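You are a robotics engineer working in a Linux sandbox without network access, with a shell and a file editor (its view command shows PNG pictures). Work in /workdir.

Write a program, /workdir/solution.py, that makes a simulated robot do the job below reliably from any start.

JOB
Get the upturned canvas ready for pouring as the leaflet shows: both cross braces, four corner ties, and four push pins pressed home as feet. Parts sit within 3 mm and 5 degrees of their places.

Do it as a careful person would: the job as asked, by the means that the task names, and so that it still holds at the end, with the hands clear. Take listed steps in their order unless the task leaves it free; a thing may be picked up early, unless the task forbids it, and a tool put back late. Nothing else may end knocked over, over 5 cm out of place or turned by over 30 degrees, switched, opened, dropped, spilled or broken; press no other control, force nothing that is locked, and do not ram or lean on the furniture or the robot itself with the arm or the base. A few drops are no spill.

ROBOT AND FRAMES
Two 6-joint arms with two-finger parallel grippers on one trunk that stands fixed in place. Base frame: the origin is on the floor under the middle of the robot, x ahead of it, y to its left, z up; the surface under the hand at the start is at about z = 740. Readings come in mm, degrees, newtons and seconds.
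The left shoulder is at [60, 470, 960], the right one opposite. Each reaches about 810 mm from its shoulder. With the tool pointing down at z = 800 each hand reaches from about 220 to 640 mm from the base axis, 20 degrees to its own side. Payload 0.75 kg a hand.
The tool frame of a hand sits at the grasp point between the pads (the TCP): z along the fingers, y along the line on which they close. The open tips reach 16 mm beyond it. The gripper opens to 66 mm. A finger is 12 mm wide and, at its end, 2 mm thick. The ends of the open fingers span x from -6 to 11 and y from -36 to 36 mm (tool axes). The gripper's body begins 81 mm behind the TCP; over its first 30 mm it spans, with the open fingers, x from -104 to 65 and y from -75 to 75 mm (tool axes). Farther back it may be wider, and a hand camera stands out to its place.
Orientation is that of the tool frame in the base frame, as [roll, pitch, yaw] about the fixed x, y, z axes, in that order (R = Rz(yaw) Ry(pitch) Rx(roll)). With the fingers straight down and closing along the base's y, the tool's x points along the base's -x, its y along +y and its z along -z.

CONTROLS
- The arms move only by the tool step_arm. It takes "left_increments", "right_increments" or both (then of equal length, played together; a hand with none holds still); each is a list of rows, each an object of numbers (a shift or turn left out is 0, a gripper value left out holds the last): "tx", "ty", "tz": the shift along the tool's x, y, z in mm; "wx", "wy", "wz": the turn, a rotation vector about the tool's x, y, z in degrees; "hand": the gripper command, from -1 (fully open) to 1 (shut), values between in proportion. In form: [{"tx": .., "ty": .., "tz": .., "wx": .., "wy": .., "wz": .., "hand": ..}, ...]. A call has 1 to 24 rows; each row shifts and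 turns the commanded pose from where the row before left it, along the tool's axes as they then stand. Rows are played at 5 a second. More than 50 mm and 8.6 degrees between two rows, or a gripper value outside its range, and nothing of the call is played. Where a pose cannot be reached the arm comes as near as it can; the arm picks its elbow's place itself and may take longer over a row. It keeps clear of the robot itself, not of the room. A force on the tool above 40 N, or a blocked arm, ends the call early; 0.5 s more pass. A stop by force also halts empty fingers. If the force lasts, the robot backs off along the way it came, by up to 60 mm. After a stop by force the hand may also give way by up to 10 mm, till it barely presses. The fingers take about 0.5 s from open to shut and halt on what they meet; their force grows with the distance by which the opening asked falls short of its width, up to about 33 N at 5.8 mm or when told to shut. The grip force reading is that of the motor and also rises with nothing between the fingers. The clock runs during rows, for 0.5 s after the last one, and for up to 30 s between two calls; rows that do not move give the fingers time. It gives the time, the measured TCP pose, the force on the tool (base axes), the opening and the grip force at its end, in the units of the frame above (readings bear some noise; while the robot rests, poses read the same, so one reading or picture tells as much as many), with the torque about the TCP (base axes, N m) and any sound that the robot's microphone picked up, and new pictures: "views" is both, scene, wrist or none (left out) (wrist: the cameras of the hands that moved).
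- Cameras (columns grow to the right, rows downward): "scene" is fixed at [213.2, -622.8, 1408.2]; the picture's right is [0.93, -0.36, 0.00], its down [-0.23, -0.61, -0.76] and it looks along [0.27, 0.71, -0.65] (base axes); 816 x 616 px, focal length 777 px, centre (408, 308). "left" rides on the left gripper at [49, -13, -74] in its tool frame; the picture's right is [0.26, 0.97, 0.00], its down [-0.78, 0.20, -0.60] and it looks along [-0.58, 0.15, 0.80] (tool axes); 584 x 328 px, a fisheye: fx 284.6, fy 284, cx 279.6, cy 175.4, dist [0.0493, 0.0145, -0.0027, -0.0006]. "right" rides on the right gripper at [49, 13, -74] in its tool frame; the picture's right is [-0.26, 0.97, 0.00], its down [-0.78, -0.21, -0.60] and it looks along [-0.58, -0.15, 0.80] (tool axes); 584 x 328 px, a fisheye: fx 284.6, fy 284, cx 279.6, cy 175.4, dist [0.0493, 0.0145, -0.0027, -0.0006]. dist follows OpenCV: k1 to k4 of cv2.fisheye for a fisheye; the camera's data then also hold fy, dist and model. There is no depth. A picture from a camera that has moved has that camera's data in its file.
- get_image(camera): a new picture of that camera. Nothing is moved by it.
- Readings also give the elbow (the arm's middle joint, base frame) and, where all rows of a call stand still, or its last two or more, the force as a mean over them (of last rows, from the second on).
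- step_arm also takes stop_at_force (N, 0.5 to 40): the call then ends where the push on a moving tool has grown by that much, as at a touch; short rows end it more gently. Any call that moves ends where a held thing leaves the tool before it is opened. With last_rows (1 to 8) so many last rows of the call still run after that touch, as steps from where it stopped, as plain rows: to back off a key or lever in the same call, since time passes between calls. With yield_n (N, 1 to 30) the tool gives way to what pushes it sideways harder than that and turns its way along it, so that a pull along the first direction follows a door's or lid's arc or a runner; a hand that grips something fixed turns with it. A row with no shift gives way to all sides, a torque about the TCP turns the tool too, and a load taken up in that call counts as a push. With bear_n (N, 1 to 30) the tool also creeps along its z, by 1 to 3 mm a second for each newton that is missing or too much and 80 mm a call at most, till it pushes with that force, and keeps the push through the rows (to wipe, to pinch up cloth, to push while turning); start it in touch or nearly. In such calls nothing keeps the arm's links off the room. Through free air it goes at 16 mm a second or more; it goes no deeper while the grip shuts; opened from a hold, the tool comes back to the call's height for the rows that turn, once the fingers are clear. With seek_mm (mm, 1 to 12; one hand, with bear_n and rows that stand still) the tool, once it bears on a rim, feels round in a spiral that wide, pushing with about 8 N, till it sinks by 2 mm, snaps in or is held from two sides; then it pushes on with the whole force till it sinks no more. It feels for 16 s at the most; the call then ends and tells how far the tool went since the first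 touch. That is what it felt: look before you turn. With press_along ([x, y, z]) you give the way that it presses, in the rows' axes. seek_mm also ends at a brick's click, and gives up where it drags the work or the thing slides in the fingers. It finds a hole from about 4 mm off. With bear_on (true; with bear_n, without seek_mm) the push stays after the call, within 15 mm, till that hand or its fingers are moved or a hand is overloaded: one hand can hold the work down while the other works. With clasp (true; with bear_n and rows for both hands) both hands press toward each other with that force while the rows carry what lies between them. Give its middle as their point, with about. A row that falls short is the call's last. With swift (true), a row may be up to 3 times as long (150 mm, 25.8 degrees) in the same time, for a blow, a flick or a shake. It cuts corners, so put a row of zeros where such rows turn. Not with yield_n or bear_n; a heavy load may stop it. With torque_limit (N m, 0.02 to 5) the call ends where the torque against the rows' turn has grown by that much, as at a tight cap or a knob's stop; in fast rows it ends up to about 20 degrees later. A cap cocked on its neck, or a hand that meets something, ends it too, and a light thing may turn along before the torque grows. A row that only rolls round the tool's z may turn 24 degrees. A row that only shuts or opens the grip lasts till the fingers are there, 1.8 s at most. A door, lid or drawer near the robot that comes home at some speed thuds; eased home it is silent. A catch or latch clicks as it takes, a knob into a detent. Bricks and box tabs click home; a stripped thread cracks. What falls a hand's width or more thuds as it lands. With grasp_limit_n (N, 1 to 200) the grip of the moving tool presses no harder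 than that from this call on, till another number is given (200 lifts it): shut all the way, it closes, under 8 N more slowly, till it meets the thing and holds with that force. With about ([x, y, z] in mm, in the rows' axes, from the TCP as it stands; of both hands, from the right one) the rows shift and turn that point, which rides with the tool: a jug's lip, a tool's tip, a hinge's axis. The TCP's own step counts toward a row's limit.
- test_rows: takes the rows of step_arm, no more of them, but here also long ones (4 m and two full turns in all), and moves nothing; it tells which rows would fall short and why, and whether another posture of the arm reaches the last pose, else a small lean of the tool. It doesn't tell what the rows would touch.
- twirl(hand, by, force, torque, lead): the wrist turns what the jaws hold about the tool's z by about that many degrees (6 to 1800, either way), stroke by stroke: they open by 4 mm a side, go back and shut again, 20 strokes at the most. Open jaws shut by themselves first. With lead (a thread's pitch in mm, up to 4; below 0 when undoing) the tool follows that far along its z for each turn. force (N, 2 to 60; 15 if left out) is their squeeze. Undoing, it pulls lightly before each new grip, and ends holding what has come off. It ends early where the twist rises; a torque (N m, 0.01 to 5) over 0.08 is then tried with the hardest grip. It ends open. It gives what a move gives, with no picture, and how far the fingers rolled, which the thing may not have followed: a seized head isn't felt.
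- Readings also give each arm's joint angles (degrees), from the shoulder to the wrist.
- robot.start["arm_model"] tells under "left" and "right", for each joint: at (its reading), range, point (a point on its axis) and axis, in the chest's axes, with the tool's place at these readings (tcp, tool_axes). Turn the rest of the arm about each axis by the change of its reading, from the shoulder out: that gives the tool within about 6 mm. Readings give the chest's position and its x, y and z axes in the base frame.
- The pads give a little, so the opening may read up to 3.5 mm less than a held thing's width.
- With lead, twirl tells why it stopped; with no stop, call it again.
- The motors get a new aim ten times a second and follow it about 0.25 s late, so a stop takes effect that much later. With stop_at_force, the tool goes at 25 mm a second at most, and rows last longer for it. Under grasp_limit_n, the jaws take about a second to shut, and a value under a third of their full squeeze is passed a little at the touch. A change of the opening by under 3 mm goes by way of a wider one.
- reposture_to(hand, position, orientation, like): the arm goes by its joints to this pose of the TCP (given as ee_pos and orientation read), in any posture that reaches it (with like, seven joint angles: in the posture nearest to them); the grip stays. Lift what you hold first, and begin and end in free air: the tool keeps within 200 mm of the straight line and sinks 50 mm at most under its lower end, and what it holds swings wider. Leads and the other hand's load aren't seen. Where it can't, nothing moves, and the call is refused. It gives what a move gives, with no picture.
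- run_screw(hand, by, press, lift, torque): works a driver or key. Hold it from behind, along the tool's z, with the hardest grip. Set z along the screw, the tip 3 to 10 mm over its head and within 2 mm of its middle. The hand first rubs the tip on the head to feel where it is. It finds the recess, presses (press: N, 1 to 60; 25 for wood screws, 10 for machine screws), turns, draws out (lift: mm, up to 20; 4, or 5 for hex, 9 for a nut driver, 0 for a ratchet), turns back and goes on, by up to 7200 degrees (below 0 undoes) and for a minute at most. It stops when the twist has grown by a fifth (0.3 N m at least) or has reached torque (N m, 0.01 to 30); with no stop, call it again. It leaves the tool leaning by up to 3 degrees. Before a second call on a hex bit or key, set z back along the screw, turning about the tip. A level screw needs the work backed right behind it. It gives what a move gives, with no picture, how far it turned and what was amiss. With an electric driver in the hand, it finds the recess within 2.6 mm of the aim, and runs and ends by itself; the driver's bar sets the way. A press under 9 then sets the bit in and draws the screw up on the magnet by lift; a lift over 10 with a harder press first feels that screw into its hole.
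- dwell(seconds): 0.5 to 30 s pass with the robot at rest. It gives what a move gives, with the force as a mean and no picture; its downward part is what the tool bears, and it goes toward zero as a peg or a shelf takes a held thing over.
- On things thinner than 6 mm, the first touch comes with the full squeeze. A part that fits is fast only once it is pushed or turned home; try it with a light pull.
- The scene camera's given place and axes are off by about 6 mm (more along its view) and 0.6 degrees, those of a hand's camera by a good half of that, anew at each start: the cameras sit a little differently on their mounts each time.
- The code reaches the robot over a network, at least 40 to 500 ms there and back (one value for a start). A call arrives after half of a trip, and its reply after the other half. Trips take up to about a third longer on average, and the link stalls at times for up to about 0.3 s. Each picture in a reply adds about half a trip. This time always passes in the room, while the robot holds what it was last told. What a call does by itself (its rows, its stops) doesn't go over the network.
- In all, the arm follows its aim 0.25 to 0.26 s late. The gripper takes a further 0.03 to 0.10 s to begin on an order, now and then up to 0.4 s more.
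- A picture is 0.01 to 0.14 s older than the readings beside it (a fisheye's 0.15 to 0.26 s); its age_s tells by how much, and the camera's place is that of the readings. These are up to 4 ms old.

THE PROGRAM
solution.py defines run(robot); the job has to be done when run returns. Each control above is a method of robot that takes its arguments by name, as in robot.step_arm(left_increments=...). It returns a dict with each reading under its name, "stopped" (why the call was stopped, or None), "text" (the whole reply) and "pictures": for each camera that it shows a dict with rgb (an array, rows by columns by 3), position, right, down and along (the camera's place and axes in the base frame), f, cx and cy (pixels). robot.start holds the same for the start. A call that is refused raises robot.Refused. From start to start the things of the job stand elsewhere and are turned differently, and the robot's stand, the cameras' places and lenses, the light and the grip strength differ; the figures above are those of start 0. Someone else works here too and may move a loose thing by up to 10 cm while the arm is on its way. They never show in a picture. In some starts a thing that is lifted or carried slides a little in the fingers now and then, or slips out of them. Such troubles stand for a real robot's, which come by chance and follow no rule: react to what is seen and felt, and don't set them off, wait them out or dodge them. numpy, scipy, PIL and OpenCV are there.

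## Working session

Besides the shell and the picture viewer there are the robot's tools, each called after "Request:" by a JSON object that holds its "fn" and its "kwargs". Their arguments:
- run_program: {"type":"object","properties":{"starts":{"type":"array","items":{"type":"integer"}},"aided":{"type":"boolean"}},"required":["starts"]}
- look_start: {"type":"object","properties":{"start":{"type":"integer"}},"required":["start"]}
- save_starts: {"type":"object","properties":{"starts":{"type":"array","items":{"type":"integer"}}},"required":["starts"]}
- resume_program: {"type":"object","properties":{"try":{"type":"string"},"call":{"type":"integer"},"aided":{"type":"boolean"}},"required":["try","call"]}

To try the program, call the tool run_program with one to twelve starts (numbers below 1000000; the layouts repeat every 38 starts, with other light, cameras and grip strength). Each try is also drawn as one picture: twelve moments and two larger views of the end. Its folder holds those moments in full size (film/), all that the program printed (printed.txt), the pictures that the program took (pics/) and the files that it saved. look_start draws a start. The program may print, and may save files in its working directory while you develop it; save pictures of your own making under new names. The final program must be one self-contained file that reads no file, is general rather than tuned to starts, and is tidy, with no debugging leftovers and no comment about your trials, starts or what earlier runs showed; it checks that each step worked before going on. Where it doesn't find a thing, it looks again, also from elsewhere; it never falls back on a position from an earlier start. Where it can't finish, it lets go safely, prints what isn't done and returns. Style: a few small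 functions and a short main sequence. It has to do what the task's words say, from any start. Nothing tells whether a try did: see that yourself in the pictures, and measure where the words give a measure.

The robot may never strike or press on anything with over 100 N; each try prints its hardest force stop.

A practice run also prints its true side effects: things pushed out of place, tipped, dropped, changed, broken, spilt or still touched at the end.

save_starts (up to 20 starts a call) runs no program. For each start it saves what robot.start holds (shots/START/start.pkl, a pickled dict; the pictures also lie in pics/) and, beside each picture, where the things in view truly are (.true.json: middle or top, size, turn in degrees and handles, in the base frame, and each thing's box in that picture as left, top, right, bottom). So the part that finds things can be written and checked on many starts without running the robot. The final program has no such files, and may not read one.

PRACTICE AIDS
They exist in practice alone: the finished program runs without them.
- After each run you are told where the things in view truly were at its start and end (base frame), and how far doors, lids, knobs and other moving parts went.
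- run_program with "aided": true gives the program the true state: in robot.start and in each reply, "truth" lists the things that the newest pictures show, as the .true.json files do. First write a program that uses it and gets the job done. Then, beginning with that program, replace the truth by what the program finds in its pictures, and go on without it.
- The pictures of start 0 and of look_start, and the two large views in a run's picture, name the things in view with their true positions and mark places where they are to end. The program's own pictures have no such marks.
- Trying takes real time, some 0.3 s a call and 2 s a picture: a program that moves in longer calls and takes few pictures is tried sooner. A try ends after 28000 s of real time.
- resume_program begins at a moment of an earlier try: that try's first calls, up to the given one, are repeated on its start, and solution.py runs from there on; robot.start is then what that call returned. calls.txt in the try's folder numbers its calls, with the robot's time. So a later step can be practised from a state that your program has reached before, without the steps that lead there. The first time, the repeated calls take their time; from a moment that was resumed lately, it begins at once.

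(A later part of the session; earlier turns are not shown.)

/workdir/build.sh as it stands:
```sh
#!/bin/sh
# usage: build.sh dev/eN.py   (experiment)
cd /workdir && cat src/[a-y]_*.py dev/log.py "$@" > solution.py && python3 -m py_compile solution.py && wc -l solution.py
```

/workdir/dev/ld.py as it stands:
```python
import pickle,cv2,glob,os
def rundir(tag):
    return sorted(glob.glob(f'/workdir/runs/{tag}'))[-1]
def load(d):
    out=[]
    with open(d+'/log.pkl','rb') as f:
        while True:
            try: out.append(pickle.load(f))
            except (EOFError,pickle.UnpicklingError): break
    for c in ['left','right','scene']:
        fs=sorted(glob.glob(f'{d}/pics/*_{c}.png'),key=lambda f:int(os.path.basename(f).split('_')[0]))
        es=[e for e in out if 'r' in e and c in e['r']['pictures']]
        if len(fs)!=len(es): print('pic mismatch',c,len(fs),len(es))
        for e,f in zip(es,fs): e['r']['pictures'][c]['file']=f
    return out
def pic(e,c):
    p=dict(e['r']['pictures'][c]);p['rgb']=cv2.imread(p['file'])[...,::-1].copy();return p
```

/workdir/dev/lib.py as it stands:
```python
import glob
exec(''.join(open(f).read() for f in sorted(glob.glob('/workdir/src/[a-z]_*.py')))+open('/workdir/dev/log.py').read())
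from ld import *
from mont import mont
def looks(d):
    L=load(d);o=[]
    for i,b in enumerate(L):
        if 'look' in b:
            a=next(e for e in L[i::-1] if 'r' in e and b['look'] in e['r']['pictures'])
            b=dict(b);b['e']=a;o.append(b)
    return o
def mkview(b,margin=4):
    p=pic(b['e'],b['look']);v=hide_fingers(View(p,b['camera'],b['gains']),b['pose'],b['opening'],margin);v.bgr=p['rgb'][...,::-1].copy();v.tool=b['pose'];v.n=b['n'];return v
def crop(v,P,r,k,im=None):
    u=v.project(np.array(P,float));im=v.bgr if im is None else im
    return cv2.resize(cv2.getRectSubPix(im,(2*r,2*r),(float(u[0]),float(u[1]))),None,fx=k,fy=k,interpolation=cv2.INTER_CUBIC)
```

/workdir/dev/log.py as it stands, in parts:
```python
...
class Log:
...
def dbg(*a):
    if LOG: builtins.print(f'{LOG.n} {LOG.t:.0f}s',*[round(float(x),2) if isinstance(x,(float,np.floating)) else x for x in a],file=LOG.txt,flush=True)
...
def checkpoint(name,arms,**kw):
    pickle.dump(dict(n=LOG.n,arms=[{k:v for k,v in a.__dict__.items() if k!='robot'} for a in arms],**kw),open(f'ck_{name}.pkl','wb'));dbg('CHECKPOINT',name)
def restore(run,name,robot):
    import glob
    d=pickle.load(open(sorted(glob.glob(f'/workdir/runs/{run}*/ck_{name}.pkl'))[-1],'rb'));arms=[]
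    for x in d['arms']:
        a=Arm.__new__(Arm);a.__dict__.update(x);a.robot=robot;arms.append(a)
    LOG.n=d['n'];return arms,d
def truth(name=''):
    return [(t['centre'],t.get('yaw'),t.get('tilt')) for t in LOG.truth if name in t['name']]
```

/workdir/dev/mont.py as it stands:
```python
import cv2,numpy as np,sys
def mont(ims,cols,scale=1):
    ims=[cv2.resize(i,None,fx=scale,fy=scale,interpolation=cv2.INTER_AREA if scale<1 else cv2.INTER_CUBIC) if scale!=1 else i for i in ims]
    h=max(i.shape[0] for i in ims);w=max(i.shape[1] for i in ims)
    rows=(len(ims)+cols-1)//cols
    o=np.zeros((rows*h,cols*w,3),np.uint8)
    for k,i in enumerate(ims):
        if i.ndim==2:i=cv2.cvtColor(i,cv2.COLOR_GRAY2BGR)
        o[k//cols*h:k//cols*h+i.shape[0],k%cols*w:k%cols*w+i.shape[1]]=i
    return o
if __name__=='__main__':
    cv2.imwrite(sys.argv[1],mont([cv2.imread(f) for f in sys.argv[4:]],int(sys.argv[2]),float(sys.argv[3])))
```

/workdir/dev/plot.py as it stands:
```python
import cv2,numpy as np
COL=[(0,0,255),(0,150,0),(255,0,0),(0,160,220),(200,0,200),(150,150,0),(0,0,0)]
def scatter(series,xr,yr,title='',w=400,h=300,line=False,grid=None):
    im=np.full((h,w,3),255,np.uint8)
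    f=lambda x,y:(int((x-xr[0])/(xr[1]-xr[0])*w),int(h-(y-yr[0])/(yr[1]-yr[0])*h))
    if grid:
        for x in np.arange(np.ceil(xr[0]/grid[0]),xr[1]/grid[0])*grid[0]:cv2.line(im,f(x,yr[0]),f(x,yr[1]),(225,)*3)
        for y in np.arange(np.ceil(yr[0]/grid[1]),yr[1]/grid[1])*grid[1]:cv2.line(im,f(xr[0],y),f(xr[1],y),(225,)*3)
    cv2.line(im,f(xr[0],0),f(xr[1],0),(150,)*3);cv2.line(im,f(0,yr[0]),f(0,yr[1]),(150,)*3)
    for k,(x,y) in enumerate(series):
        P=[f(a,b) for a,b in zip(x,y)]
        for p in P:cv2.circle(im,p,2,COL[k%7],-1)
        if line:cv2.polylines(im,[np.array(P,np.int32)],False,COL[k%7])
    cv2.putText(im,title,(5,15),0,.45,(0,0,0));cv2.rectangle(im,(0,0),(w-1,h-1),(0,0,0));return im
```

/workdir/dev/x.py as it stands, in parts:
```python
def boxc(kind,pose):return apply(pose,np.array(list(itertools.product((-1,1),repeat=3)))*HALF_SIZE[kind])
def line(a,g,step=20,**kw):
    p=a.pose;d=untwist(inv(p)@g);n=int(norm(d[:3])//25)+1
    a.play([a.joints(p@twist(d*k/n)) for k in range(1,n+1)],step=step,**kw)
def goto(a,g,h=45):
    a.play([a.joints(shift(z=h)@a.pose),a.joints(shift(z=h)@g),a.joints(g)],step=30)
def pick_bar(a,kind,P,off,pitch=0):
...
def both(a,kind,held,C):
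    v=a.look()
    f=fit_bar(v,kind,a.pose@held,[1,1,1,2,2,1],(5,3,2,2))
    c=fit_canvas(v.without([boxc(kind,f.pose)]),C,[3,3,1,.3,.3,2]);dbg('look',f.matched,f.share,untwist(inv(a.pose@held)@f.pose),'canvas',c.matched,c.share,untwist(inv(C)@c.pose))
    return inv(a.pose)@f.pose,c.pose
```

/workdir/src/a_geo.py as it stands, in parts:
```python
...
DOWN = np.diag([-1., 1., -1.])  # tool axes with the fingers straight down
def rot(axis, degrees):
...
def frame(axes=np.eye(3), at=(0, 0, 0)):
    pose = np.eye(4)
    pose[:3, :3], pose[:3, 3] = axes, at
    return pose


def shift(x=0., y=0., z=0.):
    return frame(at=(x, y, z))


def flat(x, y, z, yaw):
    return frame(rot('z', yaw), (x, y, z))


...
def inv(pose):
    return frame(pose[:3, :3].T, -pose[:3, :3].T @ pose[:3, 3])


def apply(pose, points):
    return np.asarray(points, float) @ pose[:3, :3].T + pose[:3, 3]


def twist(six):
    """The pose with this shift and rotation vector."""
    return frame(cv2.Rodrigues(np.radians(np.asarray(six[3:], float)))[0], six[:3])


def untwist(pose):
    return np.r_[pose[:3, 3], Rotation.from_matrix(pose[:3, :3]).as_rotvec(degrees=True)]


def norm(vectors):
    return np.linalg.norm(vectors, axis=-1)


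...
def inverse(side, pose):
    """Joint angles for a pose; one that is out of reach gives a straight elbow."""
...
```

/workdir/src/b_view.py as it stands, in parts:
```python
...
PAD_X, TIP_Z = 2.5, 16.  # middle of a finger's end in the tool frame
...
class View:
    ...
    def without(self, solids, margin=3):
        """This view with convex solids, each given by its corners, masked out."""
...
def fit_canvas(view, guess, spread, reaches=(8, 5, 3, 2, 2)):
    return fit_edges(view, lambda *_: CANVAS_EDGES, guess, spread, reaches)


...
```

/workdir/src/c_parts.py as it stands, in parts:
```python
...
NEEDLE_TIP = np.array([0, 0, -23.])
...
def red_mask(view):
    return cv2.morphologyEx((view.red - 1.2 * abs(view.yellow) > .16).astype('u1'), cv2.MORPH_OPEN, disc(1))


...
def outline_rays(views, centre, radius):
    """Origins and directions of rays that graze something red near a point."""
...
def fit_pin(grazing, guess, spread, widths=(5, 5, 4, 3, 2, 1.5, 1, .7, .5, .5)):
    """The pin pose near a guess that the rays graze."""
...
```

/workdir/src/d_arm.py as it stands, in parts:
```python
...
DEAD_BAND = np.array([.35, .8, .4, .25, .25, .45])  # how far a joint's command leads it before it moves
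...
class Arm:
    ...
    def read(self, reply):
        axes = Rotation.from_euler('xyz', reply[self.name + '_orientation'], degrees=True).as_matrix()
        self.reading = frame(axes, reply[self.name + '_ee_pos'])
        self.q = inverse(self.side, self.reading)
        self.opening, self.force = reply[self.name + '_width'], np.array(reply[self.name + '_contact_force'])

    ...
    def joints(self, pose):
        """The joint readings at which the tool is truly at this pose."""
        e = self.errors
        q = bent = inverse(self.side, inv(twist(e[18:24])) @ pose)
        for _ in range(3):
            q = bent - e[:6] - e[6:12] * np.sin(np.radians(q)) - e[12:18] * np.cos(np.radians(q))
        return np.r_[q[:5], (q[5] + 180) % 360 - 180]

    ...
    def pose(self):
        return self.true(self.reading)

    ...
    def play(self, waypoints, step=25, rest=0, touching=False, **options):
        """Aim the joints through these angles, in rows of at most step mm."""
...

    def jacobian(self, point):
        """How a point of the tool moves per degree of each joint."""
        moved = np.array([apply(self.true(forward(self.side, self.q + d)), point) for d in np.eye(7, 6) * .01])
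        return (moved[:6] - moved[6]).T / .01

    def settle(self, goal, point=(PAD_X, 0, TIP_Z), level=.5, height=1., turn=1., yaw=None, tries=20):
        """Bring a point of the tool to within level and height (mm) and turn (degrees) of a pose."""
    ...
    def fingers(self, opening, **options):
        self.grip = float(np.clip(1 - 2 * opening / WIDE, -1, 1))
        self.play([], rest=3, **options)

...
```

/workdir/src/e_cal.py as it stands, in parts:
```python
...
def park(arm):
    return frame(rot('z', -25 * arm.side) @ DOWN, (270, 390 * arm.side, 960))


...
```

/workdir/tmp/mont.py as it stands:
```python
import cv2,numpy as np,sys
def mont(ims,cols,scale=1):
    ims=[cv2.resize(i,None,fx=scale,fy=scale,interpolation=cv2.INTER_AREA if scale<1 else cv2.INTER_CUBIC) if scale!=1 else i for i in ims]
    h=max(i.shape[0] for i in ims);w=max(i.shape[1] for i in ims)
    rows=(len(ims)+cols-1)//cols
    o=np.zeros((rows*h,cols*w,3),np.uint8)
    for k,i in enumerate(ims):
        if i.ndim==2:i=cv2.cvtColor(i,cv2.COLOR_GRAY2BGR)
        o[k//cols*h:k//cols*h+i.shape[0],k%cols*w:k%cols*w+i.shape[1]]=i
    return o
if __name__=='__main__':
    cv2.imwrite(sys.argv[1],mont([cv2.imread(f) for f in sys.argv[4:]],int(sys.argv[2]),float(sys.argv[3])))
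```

```bash
cd /workdir/dev && cat > i1.py <<'E'
from lib import *
L=load(rundir('009*'))
for e in L:
    if 'r' in e and (356<=e['n']<=380 or 396<=e['n']<=420 or 238<=e['n']<=262):
        r=e['r'];print(e['n'],r['left_ee_pos'],r['left_orientation'],r['left_joint angles'],r['left_contact_force'],r['left_ft_torque'])
E
python3 i1.py | sed 's/, / /g'
```

```text
238 [399.1 102.2 909.6] [179.6 9.7 139.8] [48.0 25.6 0.0 83.5 -1.9 61.4 8.6] [-1.3 1.6 1.1] [0.07 0.02 0.02]
239 [399.4 101.5 909.8] [179.7 10.0 139.8] [48.0 25.6 0.0 83.5 -1.9 61.1 8.6] [-0.6 0.7 1.5] [0.05 0.01 0.01]
240 [398.7 102.4 906.8] [179.6 9.4 139.7] [48.0 26.0 0.0 83.5 -1.9 61.4 8.5] [-2.0 1.6 -0.4] [-0.04 -0.05 0.03]
241 [398.6 102.3 906.7] [179.6 9.3 139.7] [48.0 26.0 0.0 83.5 -1.9 61.4 8.5] [-1.3 1.6 0.5] [0.04 0.02 0.01]
242 [398.8 102.0 906.4] [179.6 9.4 139.7] [48.0 26.0 0.0 83.5 -1.9 61.3 8.5] [-0.2 1.2 0.4] [0.06 0.03 0.06]
243 [398.8 101.8 904.8] [179.6 9.4 139.7] [48.0 26.2 0.0 83.5 -1.9 61.1 8.5] [-0.4 1.0 0.7] [0.04 0.05 0.03]
244 [398.9 101.5 904.6] [179.6 9.5 139.7] [48.1 26.2 0.0 83.5 -1.9 61.0 8.5] [0.6 -0.8 1.4] [0.07 0.0 0.05]
245 [398.0 102.8 901.5] [179.5 8.8 139.6] [48.1 26.5 0.0 83.6 -1.9 61.3 8.5] [-1.5 2.2 -0.2] [0.01 -0.01 0.01]
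246 [398.0 102.7 901.4] [179.5 8.9 139.6] [48.1 26.5 0.0 83.6 -1.9 61.3 8.4] [-0.7 0.4 1.0] [0.05 0.06 0.05]
247 [398.5 101.9 901.3] [179.5 9.1 139.6] [48.1 26.5 0.0 83.6 -1.9 61.0 8.4] [1.0 -0.5 1.4] [0.04 0.03 0.02]
248 [397.4 103.0 898.7] [179.4 8.5 139.6] [48.1 26.8 0.0 83.6 -1.9 61.4 8.4] [-1.3 2.2 0.6] [0.0 -0.01 -0.04]
249 [397.5 102.8 898.7] [179.4 8.5 139.6] [48.1 26.8 0.0 83.6 -1.9 61.3 8.5] [-0.4 0.5 0.9] [0.04 0.01 -0.06]
250 [397.6 102.6 898.5] [179.4 8.6 139.6] [48.1 26.8 0.0 83.6 -1.9 61.2 8.5] [0.4 0.1 1.7] [0.01 0.01 -0.02]
251 [397.7 102.3 898.4] [179.5 8.7 139.6] [48.1 26.8 0.0 83.6 -1.9 61.0 8.5] [-0.7 0.7 1.3] [0.04 0.02 -0.01]
252 [397.3 102.4 897.8] [179.5 8.7 139.6] [48.1 26.9 0.0 83.8 -1.9 60.9 8.5] [0.2 1.9 1.3] [-0.01 -0.01 -0.04]
253 [396.8 102.8 897.5] [179.4 8.5 139.6] [48.1 26.9 0.0 83.8 -1.9 61.1 8.5] [-0.5 1.0 0.6] [-0.06 -0.06 -0.05]
254 [396.5 103.2 897.2] [179.4 8.3 139.6] [48.1 26.9 0.0 83.7 -1.9 61.3 8.5] [-0.7 1.8 -0.1] [0.01 -0.05 -0.02]
255 [396.1 103.5 897.1] [179.4 8.1 139.6] [48.1 26.9 0.0 83.7 -1.9 61.5 8.5] [-2.6 2.2 -0.4] [-0.06 -0.03 -0.04]
256 [396.3 103.2 897.4] [179.4 8.2 139.6] [48.1 26.9 0.0 83.7 -1.9 61.4 8.5] [-1.0 0.7 -1.0] [0.08 0.0 -0.04]
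257 [397.0 102.8 897.6] [179.4 8.4 139.6] [48.2 26.9 0.0 83.6 -1.9 61.3 8.5] [-0.8 1.7 -0.9] [-0.02 -0.03 -0.04]
258 [396.7 103.1 897.6] [179.4 8.3 139.6] [48.2 26.9 0.0 83.6 -1.9 61.4 8.5] [-0.7 1.2 -1.0] [-0.06 -0.06 -0.06]
259 [396.2 103.4 897.7] [179.4 8.1 139.6] [48.2 26.9 0.0 83.6 -1.9 61.6 8.5] [-2.1 2.9 -0.7] [-0.01 -0.05 0.0]
260 [397.2 102.1 898.0] [179.5 8.6 139.6] [48.2 26.9 0.0 83.6 -1.9 61.2 8.5] [2.0 -2.0 -0.5] [0.06 0.04 -0.01]
261 [397.3 102.0 898.1] [179.5 8.6 139.6] [48.2 26.9 0.0 83.6 -1.9 61.1 8.5] [1.2 0.1 -1.0] [0.06 -0.03 -0.01]
262 [397.1 102.1 898.2] [179.5 8.5 139.6] [48.2 26.9 0.0 83.6 -1.9 61.2 8.5] [0.7 -1.5 -2.0] [-0.02 -0.07 -0.03]
356 [401.5 94.0 922.6] [-179.4 11.4 139.8] [48.1 25.2 0.0 81.8 -1.1 61.7 8.2] [-0.3 0.3 -0.8] [-0.06 -0.04 0.01]
357 [401.6 93.9 922.6] [-179.4 11.4 139.8] [48.1 25.2 0.0 81.8 -1.1 61.7 8.2] [-0.4 1.1 0.0] [-0.02 0.0 -0.01]
358 [401.6 93.9 922.7] [-179.4 11.4 139.8] [48.1 25.2 0.0 81.8 -1.1 61.7 8.2] [-0.3 0.4 -0.7] [0.0 -0.03 0.03]
359 [401.7 93.9 922.7] [-179.4 11.4 139.8] [48.1 25.2 0.0 81.7 -1.1 61.7 8.2] [-0.8 1.6 -0.7] [-0.02 0.01 0.02]
360 [399.8 95.7 922.4] [-179.5 10.7 139.8] [48.1 25.2 0.0 81.7 -1.1 62.5 8.2] [-2.6 1.8 -0.7] [0.0 -0.08 -0.01]
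361 [399.9 95.6 922.5] [-179.5 10.7 139.8] [48.1 25.2 0.0 81.7 -1.1 62.5 8.2] [-1.4 0.8 -0.8] [0.05 -0.02 0.02]
362 [400.0 95.6 922.6] [-179.5 10.7 139.8] [48.1 25.2 0.0 81.7 -1.1 62.5 8.2] [-0.2 0.1 -0.4] [0.07 -0.01 0.03]
363 [400.2 95.4 922.7] [-179.5 10.8 139.8] [48.1 25.2 0.0 81.7 -1.1 62.4 8.2] [1.3 0.0 0.3] [0.08 0.04 -0.02]
364 [400.3 95.5 922.9] [-179.5 10.9 139.8] [48.1 25.2 0.0 81.7 -1.1 62.3 8.2] [-0.3 -0.6 -0.3] [0.03 -0.02 0.02]
365 [400.3 95.5 922.8] [-179.5 10.9 139.8] [48.1 25.2 0.0 81.7 -1.1 62.3 8.2] [0.5 -0.5 -0.1] [0.05 0.04 0.0]
366 [400.0 95.7 922.7] [-179.5 10.8 139.8] [48.1 25.2 0.0 81.7 -1.1 62.4 8.2] [0.0 -0.3 -0.4] [0.0 -0.04 0.02]
367 [399.0 96.9 922.7] [-179.6 10.2 139.8] [48.1 25.2 0.0 81.6 -1.1 63.0 8.2] [-2.1 2.4 0.4] [-0.03 -0.07 0.0]
368 [399.1 96.8 922.8] [-179.6 10.3 139.8] [48.1 25.2 0.0 81.6 -1.1 63.0 8.2] [-1.6 1.9 -1.0] [0.0 -0.06 -0.03]
369 [399.1 96.7 922.9] [-179.6 10.3 139.8] [48.1 25.2 0.0 81.6 -1.1 63.0 8.2] [-1.6 1.3 -0.3] [0.04 -0.01 -0.03]
370 [399.2 96.7 923.0] [-179.6 10.3 139.8] [48.1 25.2 0.0 81.5 -1.1 63.0 8.2] [-1.5 1.3 -0.5] [0.03 0.03 0.01]
371 [399.3 96.6 923.0] [-179.6 10.3 139.8] [48.1 25.2 0.0 81.5 -1.1 63.0 8.2] [-0.3 0.6 0.0] [0.04 0.0 -0.05]
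372 [399.3 96.5 923.1] [-179.6 10.3 139.8] [48.1 25.3 0.0 81.5 -1.1 63.0 8.2] [-1.7 1.3 -0.6] [0.03 0.03 -0.01]
373 [399.4 96.4 923.2] [-179.6 10.3 139.8] [48.1 25.3 0.0 81.5 -1.1 63.0 8.2] [-2.1 1.8 -0.4] [0.05 -0.04 0.0]
374 [399.4 96.4 923.2] [-179.6 10.3 139.8] [48.1 25.3 0.0 81.5 -1.1 63.0 8.2] [-0.8 0.7 0.2] [0.04 -0.04 -0.01]
375 [399.6 96.4 923.2] [-179.6 10.4 139.8] [48.1 25.3 0.0 81.5 -1.1 63.0 8.2] [-0.9 1.7 -0.8] [0.0 -0.01 0.0]
376 [399.7 96.3 923.2] [-179.6 10.4 139.8] [48.1 25.3 0.0 81.4 -1.1 63.0 8.2] [-2.5 1.3 -0.6] [-0.02 -0.01 0.02]
377 [399.7 96.2 923.3] [-179.6 10.4 139.8] [48.1 25.3 0.0 81.4 -1.1 63.0 8.2] [-2.0 1.3 0.2] [-0.01 -0.03 -0.05]
378 [399.8 96.1 923.4] [-179.6 10.4 139.8] [48.1 25.3 0.0 81.4 -1.1 63.0 8.2] [-1.9 1.2 -0.2] [-0.01 -0.01 0.03]
379 [400.9 94.8 923.6] [-179.5 10.9 139.8] [48.1 25.3 0.0 81.4 -1.1 62.5 8.2] [1.5 -1.1 -0.1] [0.08 0.0 0.02]
380 [400.9 94.9 923.5] [-179.5 10.9 139.8] [48.1 25.3 0.0 81.4 -1.1 62.5 8.2] [1.0 -0.3 0.7] [0.08 0.04 0.0]
396 [402.9 92.8 923.2] [-179.2 11.8 139.9] [48.1 25.3 0.0 81.6 -0.9 61.4 8.2] [-0.8 1.3 0.0] [-0.02 -0.05 0.03]
397 [404.3 92.1 923.5] [-179.3 12.3 139.7] [48.1 25.3 0.0 81.6 -1.1 60.9 8.0] [3.2 -2.8 1.0] [0.0 0.05 0.05]
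398 [404.4 92.0 923.5] [-179.3 12.3 139.7] [48.1 25.3 0.0 81.7 -1.1 60.8 8.0] [1.4 -1.3 1.0] [0.04 0.04 0.06]
399 [404.4 92.0 923.4] [-179.3 12.3 139.6] [48.1 25.2 0.0 81.7 -1.1 60.8 8.0] [1.8 -1.1 0.5] [0.01 0.08 0.03]
400 [403.9 92.3 922.9] [-179.4 12.2 139.4] [48.1 25.2 0.0 81.8 -1.1 60.8 7.7] [1.6 -2.3 0.1] [0.02 0.0 0.0]
401 [403.6 92.2 922.8] [-179.3 12.2 139.3] [48.1 25.2 0.0 81.8 -1.0 60.8 7.6] [3.0 -2.9 0.0] [0.01 0.03 0.02]
402 [403.5 92.4 922.7] [-179.3 12.2 139.3] [48.1 25.2 0.0 81.9 -1.0 60.8 7.6] [2.2 -2.3 -0.1] [-0.02 0.0 0.03]
403 [403.3 92.2 922.5] [-179.3 12.1 138.9] [48.1 25.2 0.0 81.9 -0.9 60.8 7.2] [0.4 -1.0 0.7] [-0.01 -0.03 0.06]
404 [403.0 92.5 922.4] [-179.3 12.0 138.9] [48.1 25.2 0.0 81.9 -0.8 60.9 7.1] [0.1 -1.7 -0.1] [-0.03 -0.05 0.04]
405 [402.8 93.4 922.5] [-179.6 11.9 138.7] [48.0 25.2 0.0 81.9 -1.1 61.1 7.0] [-0.6 2.0 -0.9] [-0.04 -0.01 0.08]
406 [402.9 93.3 922.7] [-179.6 11.9 138.7] [48.0 25.2 0.0 81.9 -1.1 61.1 7.0] [-1.4 0.3 -1.3] [-0.08 -0.06 0.03]
407 [402.9 93.2 922.8] [-179.6 11.9 138.6] [48.0 25.2 0.0 81.8 -1.1 61.1 7.0] [-1.2 1.6 -0.9] [-0.05 -0.02 0.05]
408 [402.9 93.3 922.8] [-179.6 11.9 138.6] [48.0 25.2 0.0 81.8 -1.1 61.1 7.0] [0.6 -0.2 -0.1] [0.02 0.02 0.07]
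409 [402.9 93.2 922.8] [-179.6 11.9 138.6] [48.0 25.2 0.0 81.8 -1.1 61.1 7.0] [0.2 -1.1 0.1] [-0.01 0.06 0.05]
410 [402.9 93.2 922.8] [-179.6 11.9 138.6] [48.1 25.2 0.0 81.8 -1.1 61.1 7.0] [-0.2 -0.9 0.9] [-0.02 0.05 0.04]
411 [402.2 92.9 922.7] [-179.6 11.8 137.7] [48.1 25.2 0.0 81.8 -0.8 61.2 6.0] [-0.5 0.1 0.1] [-0.02 -0.02 0.04]
412 [402.3 92.9 922.8] [-179.6 11.8 137.7] [48.1 25.2 0.0 81.8 -0.8 61.2 6.0] [-0.9 0.7 -1.0] [0.0 -0.05 0.04]
413 [402.3 92.9 922.8] [-179.6 11.8 137.7] [48.0 25.2 0.0 81.8 -0.8 61.2 6.0] [-0.7 0.2 -0.6] [-0.06 0.0 0.06]
414 [403.2 91.9 923.1] [-179.5 12.3 137.8] [48.0 25.2 0.0 81.8 -0.8 60.8 6.1] [1.6 -2.7 0.2] [0.05 0.04 -0.02]
415 [403.2 92.0 923.0] [-179.5 12.2 137.9] [48.0 25.2 0.0 81.9 -0.8 60.8 6.1] [1.6 -1.9 0.6] [0.02 0.02 -0.03]
416 [403.1 92.1 922.9] [-179.5 12.2 137.9] [48.0 25.2 0.0 81.9 -0.8 60.8 6.1] [1.5 -1.8 0.2] [0.03 -0.02 -0.02]
417 [403.1 92.2 922.9] [-179.4 12.2 138.0] [48.0 25.2 0.0 81.9 -0.8 60.8 6.3] [0.1 -0.3 -0.4] [-0.01 -0.03 0.0]
418 [403.1 92.2 922.9] [-179.4 12.2 138.0] [48.0 25.2 0.0 81.9 -0.8 60.8 6.3] [0.6 -0.5 0.0] [-0.06 -0.02 -0.08]
419 [403.1 92.3 922.8] [-179.4 12.2 138.2] [48.0 25.2 0.0 81.9 -0.8 60.8 6.4] [0.8 -1.5 0.5] [-0.05 -0.01 -0.01]
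420 [403.1 92.4 922.8] [-179.4 12.2 138.2] [48.0 25.2 0.0 81.9 -0.8 60.8 6.4] [0.1 -0.2 -0.7] [-0.01 -0.01 -0.05]
```

```bash
cd /workdir/dev && cat > i1.py <<'E'
from lib import *
from plot import *
L=load(rundir('009*'))
g=frame(rot('z',-40)@rot('y',-10)@DOWN,(400,100,900));q=inverse(1,g)
Q=[];X=[]
for e in L:
    if 'cyc' in e:
        o=np.array([inverse(1,g@twist(x))-q for x in e['out']]);Q.append(o);X.append(e['out'])
Q=np.vstack(Q);X=np.vstack(X)
D=np.diff(Q,axis=0);print(D.std(0)/1.41);print(np.corrcoef(D.T))
D=np.diff(X,axis=0);print(D.std(0)/1.41);print(np.corrcoef(D.T))
ims=[scatter([(np.arange(len(Q)),Q[:,j]) for j in range(6)],(0,120),(-2.5,2.5),'cyc',1300,350,True,(24,.5))]
R=np.vstack([e['out'] for e in L if 'ramp' in e])
ims+=[scatter([(np.arange(len(R)),R[:,j]) for j in range(6)],(0,240),(-2.8,3.6),'ramp',1300,550,True,(40,.5))]
cv2.imwrite('../tmp/a.png',np.vstack(ims))
E
python3 i1.py
```

```text
[0.08 0.1  0.16 0.13 0.17 0.17]
[[ 1.    0.05 -0.1  -0.68 -0.    0.6 ]
 [ 0.05  1.   -0.77 -0.02  0.71  0.22]
 [-0.1  -0.77  1.    0.14 -0.79 -0.24]
 [-0.68 -0.02  0.14  1.    0.06 -0.59]
 [-0.    0.71 -0.79  0.06  1.    0.05]
 [ 0.6   0.22 -0.24 -0.59  0.05  1.  ]]
[0.51 0.51 0.57 0.11 0.15 0.13]
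[[ 1.    0.02  0.51 -0.39  0.5  -0.08]
 [ 0.02  1.    0.11 -0.01  0.14 -0.1 ]
 [ 0.51  0.11  1.   -0.25  0.6   0.17]
 [-0.39 -0.01 -0.25  1.   -0.3  -0.13]
 [ 0.5   0.14  0.6  -0.3   1.    0.08]
 [-0.08 -0.1   0.17 -0.13  0.08  1.  ]]
```

View /workdir/tmp/a.png

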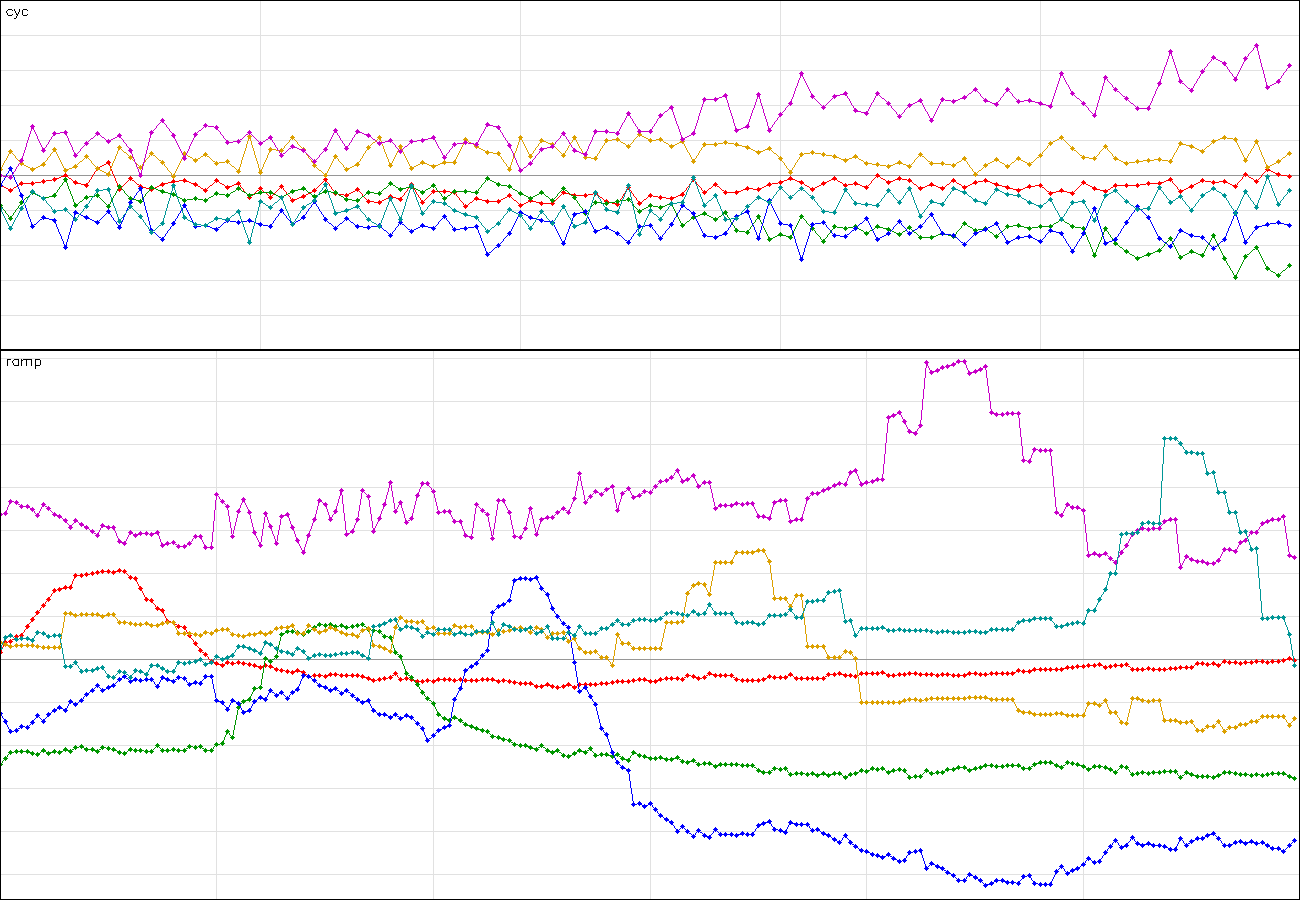

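```bash
cd /workdir && cat > dev/e6.py <<'E'
def run(robot):
    robot=Log(robot);arms,d=restore('011','hover',robot);L,R=arms;C,W,held=d['C'],d['W'],d['held']
    a=L;kind='lower brace';S=flat(0,0,-5,-90)
    rel=lambda:untwist(inv(C@S)@a.pose@held)
    for t,(off,opt) in enumerate([((0,0,0),dict(bear_n=4)),((0,0,0),dict(bear_n=6,seek_mm=3)),((1,1,0),dict(bear_n=6,seek_mm=3)),((0,0,0),'wig'),((1,-1,.5),'wig')]):
        O=flat(off[0],off[1],0,off[2])
        line(a,shift(z=24)@C@S@O@inv(held),8)
        ok=a.settle(shift(z=11.5)@C@S@O@inv(held),held[:3,3],level=.5,height=1,turn=.6,yaw=.25,tries=12)
        held,C=both(a,kind,held,C);dbg('TRIAL',t,ok,'rel',rel())
        if opt=='wig':
            base=a.joints(shift(z=8)@C@S@O@inv(held))+[0,1.0,0,0,0,0]
            for k in range(3):
                ph=np.arange(1,25)
                a.play([base+[.55*np.sin(p*1.05),0,0,0,.55*np.sin(p*.52),1.0*np.sin(p*.785+k)] for p in ph],touching=True,step=45);dbg('wig',rel(),a.force)
        else:
            try:a.play([],rest=12,touching=True,**opt)
            except Stopped as e:pass
        dbg('after',rel(),a.force)
        held,C=both(a,kind,held,C);dbg('rel',rel(),truth('brace'),truth('canvas'))
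        a.aim=a.q.copy()
        line(a,shift(z=15)@a.pose,5)
E
./build.sh dev/x.py dev/e6.py
```

```text
687 solution.py
```

Request:
{"fn": "resume_program", "kwargs": {"try": "011_start16", "call": 57, "aided": true}}

```text
start 16: the program ran to its end; ended at 267 s after 73 calls; force stops 0; side effects: prep brace1 is still touched; picture: runs/012_start16/film.png
truly, at the start (base frame, mm): upturned canvas middle [435.0, 52.0, 759.0], turned -90.0 degrees; cross brace middle [435.0, 198.0, 751.0], turned 180.0 degrees; cross brace middle [435.0, 246.0, 751.0], turned 180.0 degrees; corner tie middle [309.0, -162.0, 750.0], turned -122.0 degrees; corner tie middle [409.0, -146.0, 750.0], turned -92.0 degrees; corner tie middle [461.0, -146.0, 750.0], turned -89.0 degrees; corner tie middle [513.0, -146.0, 750.0], turned -94.0 degrees; red push pin middle [268.0, 136.0, 749.0], turned 136.0 degrees; red push pin middle [409.0, 296.0, 767.0], turned 90.0 degrees; red push pin middle [294.0, 275.0, 751.0], turned -77.0 degrees; red push pin middle [582.0, 172.0, 749.0], turned 176.0 degrees; prep board middle [435.0, 52.0, 748.0], turned -90.0 degrees; yellow t-shirt middle [412.0, 430.0, 763.0], its own corners (two of the hem, then the upper outer ends) [[321.0, 439.0, 742.0], [370.0, 361.0, 755.0], [437.0, 329.0, 751.0], [410.0, 537.0, 741.0]], the middle of its top edge [503.0, 366.0, 754.0], 24% lying open; purple t-shirt middle [399.0, -347.0, 761.0], its own corners (two of the hem, then the upper outer ends) [[356.0, -355.0, 745.0], [342.0, -328.0, 742.0], [385.0, -392.0, 741.0], [342.0, -274.0, 741.0]], the middle of its top edge [438.0, -358.0, 746.0], 27% lying open; leaflet middle [693.0, 52.0, 873.0], turned -90.0 degrees
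truly, at the end (base frame, mm): upturned canvas middle [421.0, 63.0, 759.0], turned -90.0 degrees; cross brace middle [421.0, 64.0, 765.0], turned 90.0 degrees; cross brace middle [435.0, 246.0, 751.0], turned 180.0 degrees; corner tie middle [309.0, -162.0, 750.0], turned -122.0 degrees; corner tie middle [409.0, -146.0, 750.0], turned -92.0 degrees; corner tie middle [461.0, -146.0, 750.0], turned -89.0 degrees; corner tie middle [513.0, -146.0, 750.0], turned -94.0 degrees; red push pin middle [268.0, 136.0, 749.0], turned 136.0 degrees; red push pin middle [409.0, 296.0, 767.0], turned 90.0 degrees; red push pin middle [293.0, 276.0, 751.0], turned -78.0 degrees; red push pin middle [582.0, 172.0, 749.0], turned 176.0 degrees; prep board middle [435.0, 52.0, 748.0], turned -90.0 degrees; purple t-shirt middle [399.0, -347.0, 761.0], its own corners (two of the hem, then the upper outer ends) [[356.0, -355.0, 745.0], [342.0, -328.0, 742.0], [385.0, -392.0, 741.0], [342.0, -274.0, 741.0]], the middle of its top edge [438.0, -358.0, 746.0], 27% lying open; teal paint jar middle [350.0, -550.0, 772.0], turned -100.0 degrees; leaflet middle [693.0, 52.0, 873.0], turned -90.0 degrees; gold paint jar middle [335.0, -635.0, 772.0], turned -83.0 degrees
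```

```bash
cd /workdir; cat > d.sh <<'E'
#!/bin/sh
# dbg of newest (or given) run
d=$(ls -d /workdir/runs/${1:-}* | tail -1); sed 's/  */ /g;s/\[ /[/g;s/ \]/]/g;s/\([^0-9]\)0\./\1./g' $d/dbg.txt
E
chmod +x d.sh; ./d.sh
```

```text
71 141s look 99 .79 [.03 .01 .04 .05 .05 .02] canvas 174 .94 [. . .04 .05 .03 .05]
71 141s TRIAL 0 False rel [-.28 .33 12.19 -.11 .28 .09]
72 145s after [3.4 3.47 9.27 .76 -.66 .01] [-.9 1.3 5.7]
73 145s look 95 .75 [-.21 .18 -.95 .67 .82 .08] canvas 175 .9 [-.06 -.14 -1.87 -.02 -.06 -.01]
73 145s rel [3.06 3.72 10.18 1.37 .18 .11] [([439.0, 48.0, 768.0], 90.0, 1), ([435.0, 246.0, 751.0], 180.0, 180)] [([435.0, 52.0, 758.0], -90.0, 0)]
78 150s look 99 .78 [.09 .09 .53 -.27 -.61 .09] canvas 158 .84 [.56 -.06 .72 -.26 -.31 .18]
78 150s TRIAL 1 True rel [.17 -. 11.39 -.13 -.48 -.2]
79 163s !! step_arm stopped in row 12 (left hand): it sank and bears again, or is held from two sides; the commanded pose is now the measured one ['the left tool went since the first touch: [-4.0, 3.3, -10.0]', 'stopped in row 12 (left hand): it sank and bears again, or is held from two sides; the commanded pose is now the measured one']
79 163s after [-1.41 -1.66 1.64 .75 -1.48 .2] [-1.8 1.5 3.4]
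80 163s look 60 .48 [.1 -.69 .2 -.73 .46 -.67] canvas 150 .86 [-1.23 .8 -1.1 .31 .31 -.05]
80 163s rel [-.5 -1.1 2.92 .34 -1.33 -.43] [([434.0, 53.0, 759.0], 90.0, 1), ([435.0, 246.0, 751.0], 180.0, 180)] [([434.0, 53.0, 758.0], -90.0, 0)]
89 174s look 94 .75 [-.19 .61 -.24 .66 .41 .68] canvas 178 .93 [-2.78 2.93 1.08 -.06 .03 .17]
89 174s TRIAL 2 True rel [3.93 4.53 10.35 .91 .36 .67]
90 193s !! step_arm None ['the left tool went since the first touch: [-.3, -.3, -1.6]']
90 193s after [5.31 5.72 8.17 2.15 -.69 .96] [3.7 -4. 8.7]
91 193s look 88 .7 [-.24 -.14 -.35 .83 .72 -.36] canvas 175 .92 [.37 -.13 -2.25 .01 -. .06]
91 193s rel [4.95 5.21 10.07 2.97 .03 .57] [([437.0, 50.0, 767.0], 91.0, 2), ([435.0, 246.0, 751.0], 180.0, 180)] [([432.0, 55.0, 758.0], -90.0, 0)]
106 212s look 93 .73 [.18 .28 1.06 -.45 -1.63 .24] canvas 152 .81 [-1.34 .76 3.1 -.01 -.09 .16]
106 212s TRIAL 3 False rel [1.7 -.1 8.75 -.76 -1.63 -.28]
107 218s wig [-1.74 -1.06 2.43 -.36 .3 .06] [-.2 1.8 -.1]
108 224s wig [-1.74 -1.66 2.12 -.42 .31 -.33] [1.6 -2.1 -.7]
109 229s wig [-1.74 -2.08 1.51 -.38 .31 -.63] [.4 -.9 -.3]
109 229s after [-1.74 -2.08 1.51 -.38 .31 -.63] [.4 -.9 -.3]
110 229s look 79 .62 [.3 .17 .43 -.44 -.09 .33] canvas 141 .85 [-1.56 1.86 .43 .1 .08 -.13]
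110 229s rel [.42 -.35 1.5 -.74 .12 -.16] [([429.0, 57.0, 762.0], 90.0, 1), ([435.0, 246.0, 751.0], 180.0, 180)] [([429.0, 58.0, 759.0], -90.0, 0)]
125 248s look 88 .69 [-.33 -.17 .38 -.5 .02 -.04] canvas 158 .81 [-3.42 2.62 .12 -.17 .05 -.46]
125 248s TRIAL 4 False rel [2.88 2.78 11.6 -.56 .03 1.3]
126 254s wig [-.87 -1.14 3.23 -.39 .26 1.01] [-2.2 2.1 1.]
127 260s wig [-.56 -1.73 3.02 -.44 .27 .52] [-1.4 .4 1.2]
128 265s wig [.24 -1.35 2.85 -.24 .16 .41] [-.6 1. -.6]
128 265s after [.24 -1.35 2.85 -.24 .16 .41] [-.6 1. -.6]
129 265s look 73 .59 [.3 .11 -.15 .12 -.34 -.05] canvas 133 .8 [-.83 -.15 -.13 .11 .05 .55]
129 265s rel [.4 -.42 2.83 -.06 -.29 -.19] [([425.0, 60.0, 763.0], 90.0, 1), ([435.0, 246.0, 751.0], 180.0, 180)] [([425.0, 61.0, 759.0], -90.0, 0)]
```

```bash
cd /workdir/dev && cat > i1.py <<'E'
from lib import *
B=looks(rundir('007*'))[18:]
ims=[]
for b in B:
    v=mkview(b)
    m=red_mask(v);n,lab,st,ce=cv2.connectedComponentsWithStats(m)
    if n>1 and st[1:,4].max()>1200:
        k=1+st[1:,4].argmax();ims.append(cv2.resize(cv2.getRectSubPix(v.bgr,(140,140),tuple(ce[k])),None,fx=3,fy=3,interpolation=cv2.INTER_CUBIC))
B=looks(rundir('011*'))[18:21]
a=mont(ims[:6],3);b=mont([mkview(x).bgr for x in B[::2]],2)
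cv2.imwrite('../tmp/a.jpg',mont([a,b],1)[:840+328])
E
python3 i1.py
```

```text
(no output)
```

View /workdir/tmp/a.jpg

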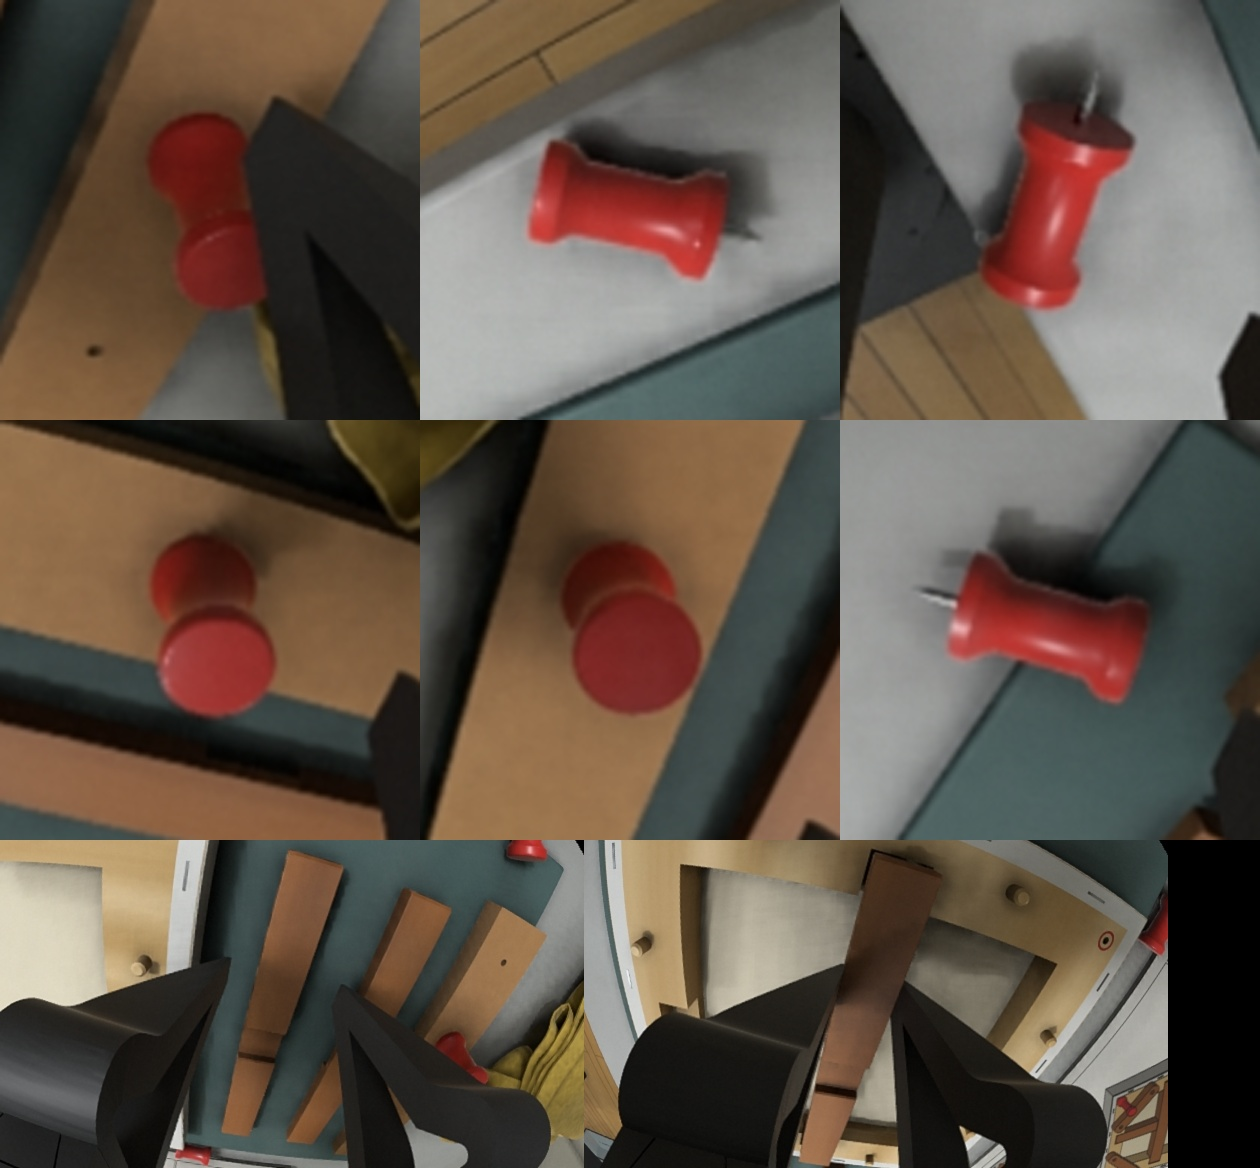

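```bash
cd /workdir && python3 - <<'E'
s=open('src/d_arm.py').read()
s=s.replace('''    def jacobian(''','''    def follow(self, poses, step=25, **options):
        """Go through these poses in straight lines, with every joint's aim leading by its dead band."""
        path, last = [self.q], self.pose
        for pose in poses:
            move = untwist(inv(last) @ pose)
            n = 1 + int(max(norm(move[:3]) / step, norm(move[3:]) / 7))
            path += [self.joints(last @ twist(move * k / n)) for k in range(1, n + 1)]
            last = pose
        moves = np.diff(path, axis=0)
        leads = .85 * DEAD_BAND * np.tanh(10 * moves / (norm(moves)[:, None] + .1))
        self.play([path[0] + leads[0], *(path[1:] + leads)], step=max(step * 1.5, 16), **options)

    def jacobian(''')
open('src/d_arm.py','w').write(s)
s=open('dev/x.py').read()
s=s.replace("""    p=a.pose;d=untwist(inv(p)@g);n=int(norm(d[:3])//25)+1
    a.play([a.joints(p@twist(d*k/n)) for k in range(1,n+1)],step=step,**kw)""","    a.follow([g],step,**kw)")
s+='''def see_pin(a,P,spread=(3,3,3,15,15,15),r=30):
    v=a.look();f=fit_pin(outline_rays([v],P[:3,3],r),P,spread);dbg('pin',f.matched,f.share,untwist(inv(P)@f.pose),'gap',a.opening);return f.pose
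def wiggle(a,g,n=24,amp=(.55,.55,1.),k=0,down=1.):
    base=a.joints(g)+[0,down,0,0,0,0]
    a.play([base+[amp[0]*np.sin(p*1.05),0,0,0,amp[1]*np.sin(p*.52),amp[2]*np.sin(p*.785+k)] for p in np.arange(1,n+1)],touching=True,step=45)
TIP=shift(-PAD_X,0,-TIP_Z)
'''
open('dev/x.py','w').write(s)
E
cat > dev/e7.py <<'E'
def run(robot):
    robot=Log(robot);arms,d=restore('011','cal',robot);L,R=arms;C,W=d['C'],d['W']
    # standing pin, vertical grip, near-left hole
    a=L;P=W@flat(409,296,771.7,-30)
    G=shift(z=-9)@frame(DOWN)@TIP
    a.grip=1-2*40/66
    goto(a,shift(z=35)@P@G);a.settle(shift(z=35)@P@G,level=2,height=3,turn=2)
    P=see_pin(a,P,(4,4,.5,1,1,1));line(a,P@G,8);a.settle(P@G,level=.8,height=1)
    a.fingers(0);a.play([],rest=2);held=inv(a.pose)@P;dbg('closed',a.opening,a.force)
    line(a,shift(z=10)@a.pose,3);dbg(a.force);line(a,shift(z=40)@a.pose,10)
    S=flat(-92,92,14.7,-45)
    goto(a,shift(z=16)@C@S@inv(held),20)
    held=inv(a.pose)@see_pin(a,a.pose@held,(1.5,.5,1,3,5,1))
    rel=lambda:np.r_[apply(inv(C@S)@a.pose@held,NEEDLE_TIP)-NEEDLE_TIP,untwist(inv(C@S)@a.pose@held)[3:]]
    def look():
        nonlocal C,held
        v=a.look();P=a.pose@held
        f=fit_pin(outline_rays([v],P[:3,3],25),P,(1,.5,1,2,3,1));held=inv(a.pose)@f.pose
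        c=fit_canvas(v.without([boxc('pin',f.pose)]),C,[3,3,1,.3,.3,2]);dbg('look',f.matched,f.share,untwist(inv(P)@f.pose),'canvas',c.matched,c.share,untwist(inv(C)@c.pose));C=c.pose
        dbg('rel',rel(),[t for t in truth('pin') if abs(t[0][0]-343)<25],truth('canvas'))
    look()
    a.settle(shift(z=10)@C@S@inv(held),apply(held,NEEDLE_TIP),level=.4,height=1,tries=12);look()
    checkpoint('pinhover',arms,C=C,W=W,held=held,S=S)
    for z in (6,2,-3,-10):
        line(a,shift(z=z)@C@S@inv(held),2,touching=True);dbg('down',z,rel(),a.force)
    look()
    a.aim=a.q.copy()*0+a.aim;a.play([a.q.copy()],touching=True);a.fingers(35);look();line(a,shift(z=40)@a.pose,8);a.look();dbg(truth('pin'))
    checkpoint('pinin',arms,C=C,W=W)
    a.play([a.joints(shift(z=60)@a.pose),a.joints(park(a))],step=40)
    # tie
    a=R;kind='tie';C=d['C']
    held=pick_bar(a,kind,W@flat(409,-146,750.5,88),0)
    S=flat(-66,-66,4.5,135)
    rel=lambda:untwist(inv(C@S)@a.pose@held)
    goto(a,shift(z=20)@C@S@inv(held));held,C=both(a,kind,held,C)
    checkpoint('tiehover',arms,C=C,W=W,held=held,S=S)
    ok=a.settle(shift(z=10)@C@S@inv(held),held[:3,3],level=.5,height=1,turn=.6,yaw=.25,tries=12)
    held,C=both(a,kind,held,C);dbg(ok,'rel',rel())
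    for z in (6,3,0,-3):
        line(a,shift(z=z)@C@S@inv(held),2,touching=True);dbg('down',z,rel(),a.force)
    held,C=both(a,kind,held,C);dbg('rel',rel(),truth('tie'),truth('canvas'))
    for k in range(2):
        wiggle(a,C@S@inv(held),12,k=k);dbg('wig',rel(),a.force)
    held,C=both(a,kind,held,C);dbg('rel',rel(),truth('tie'),truth('canvas'))
    a.play([a.q.copy()],touching=True);a.fingers(35);line(a,shift(z=40)@a.pose,8);a.look();dbg(truth('tie'))
E
./build.sh dev/x.py dev/e7.py
```

```text
728 solution.py
```

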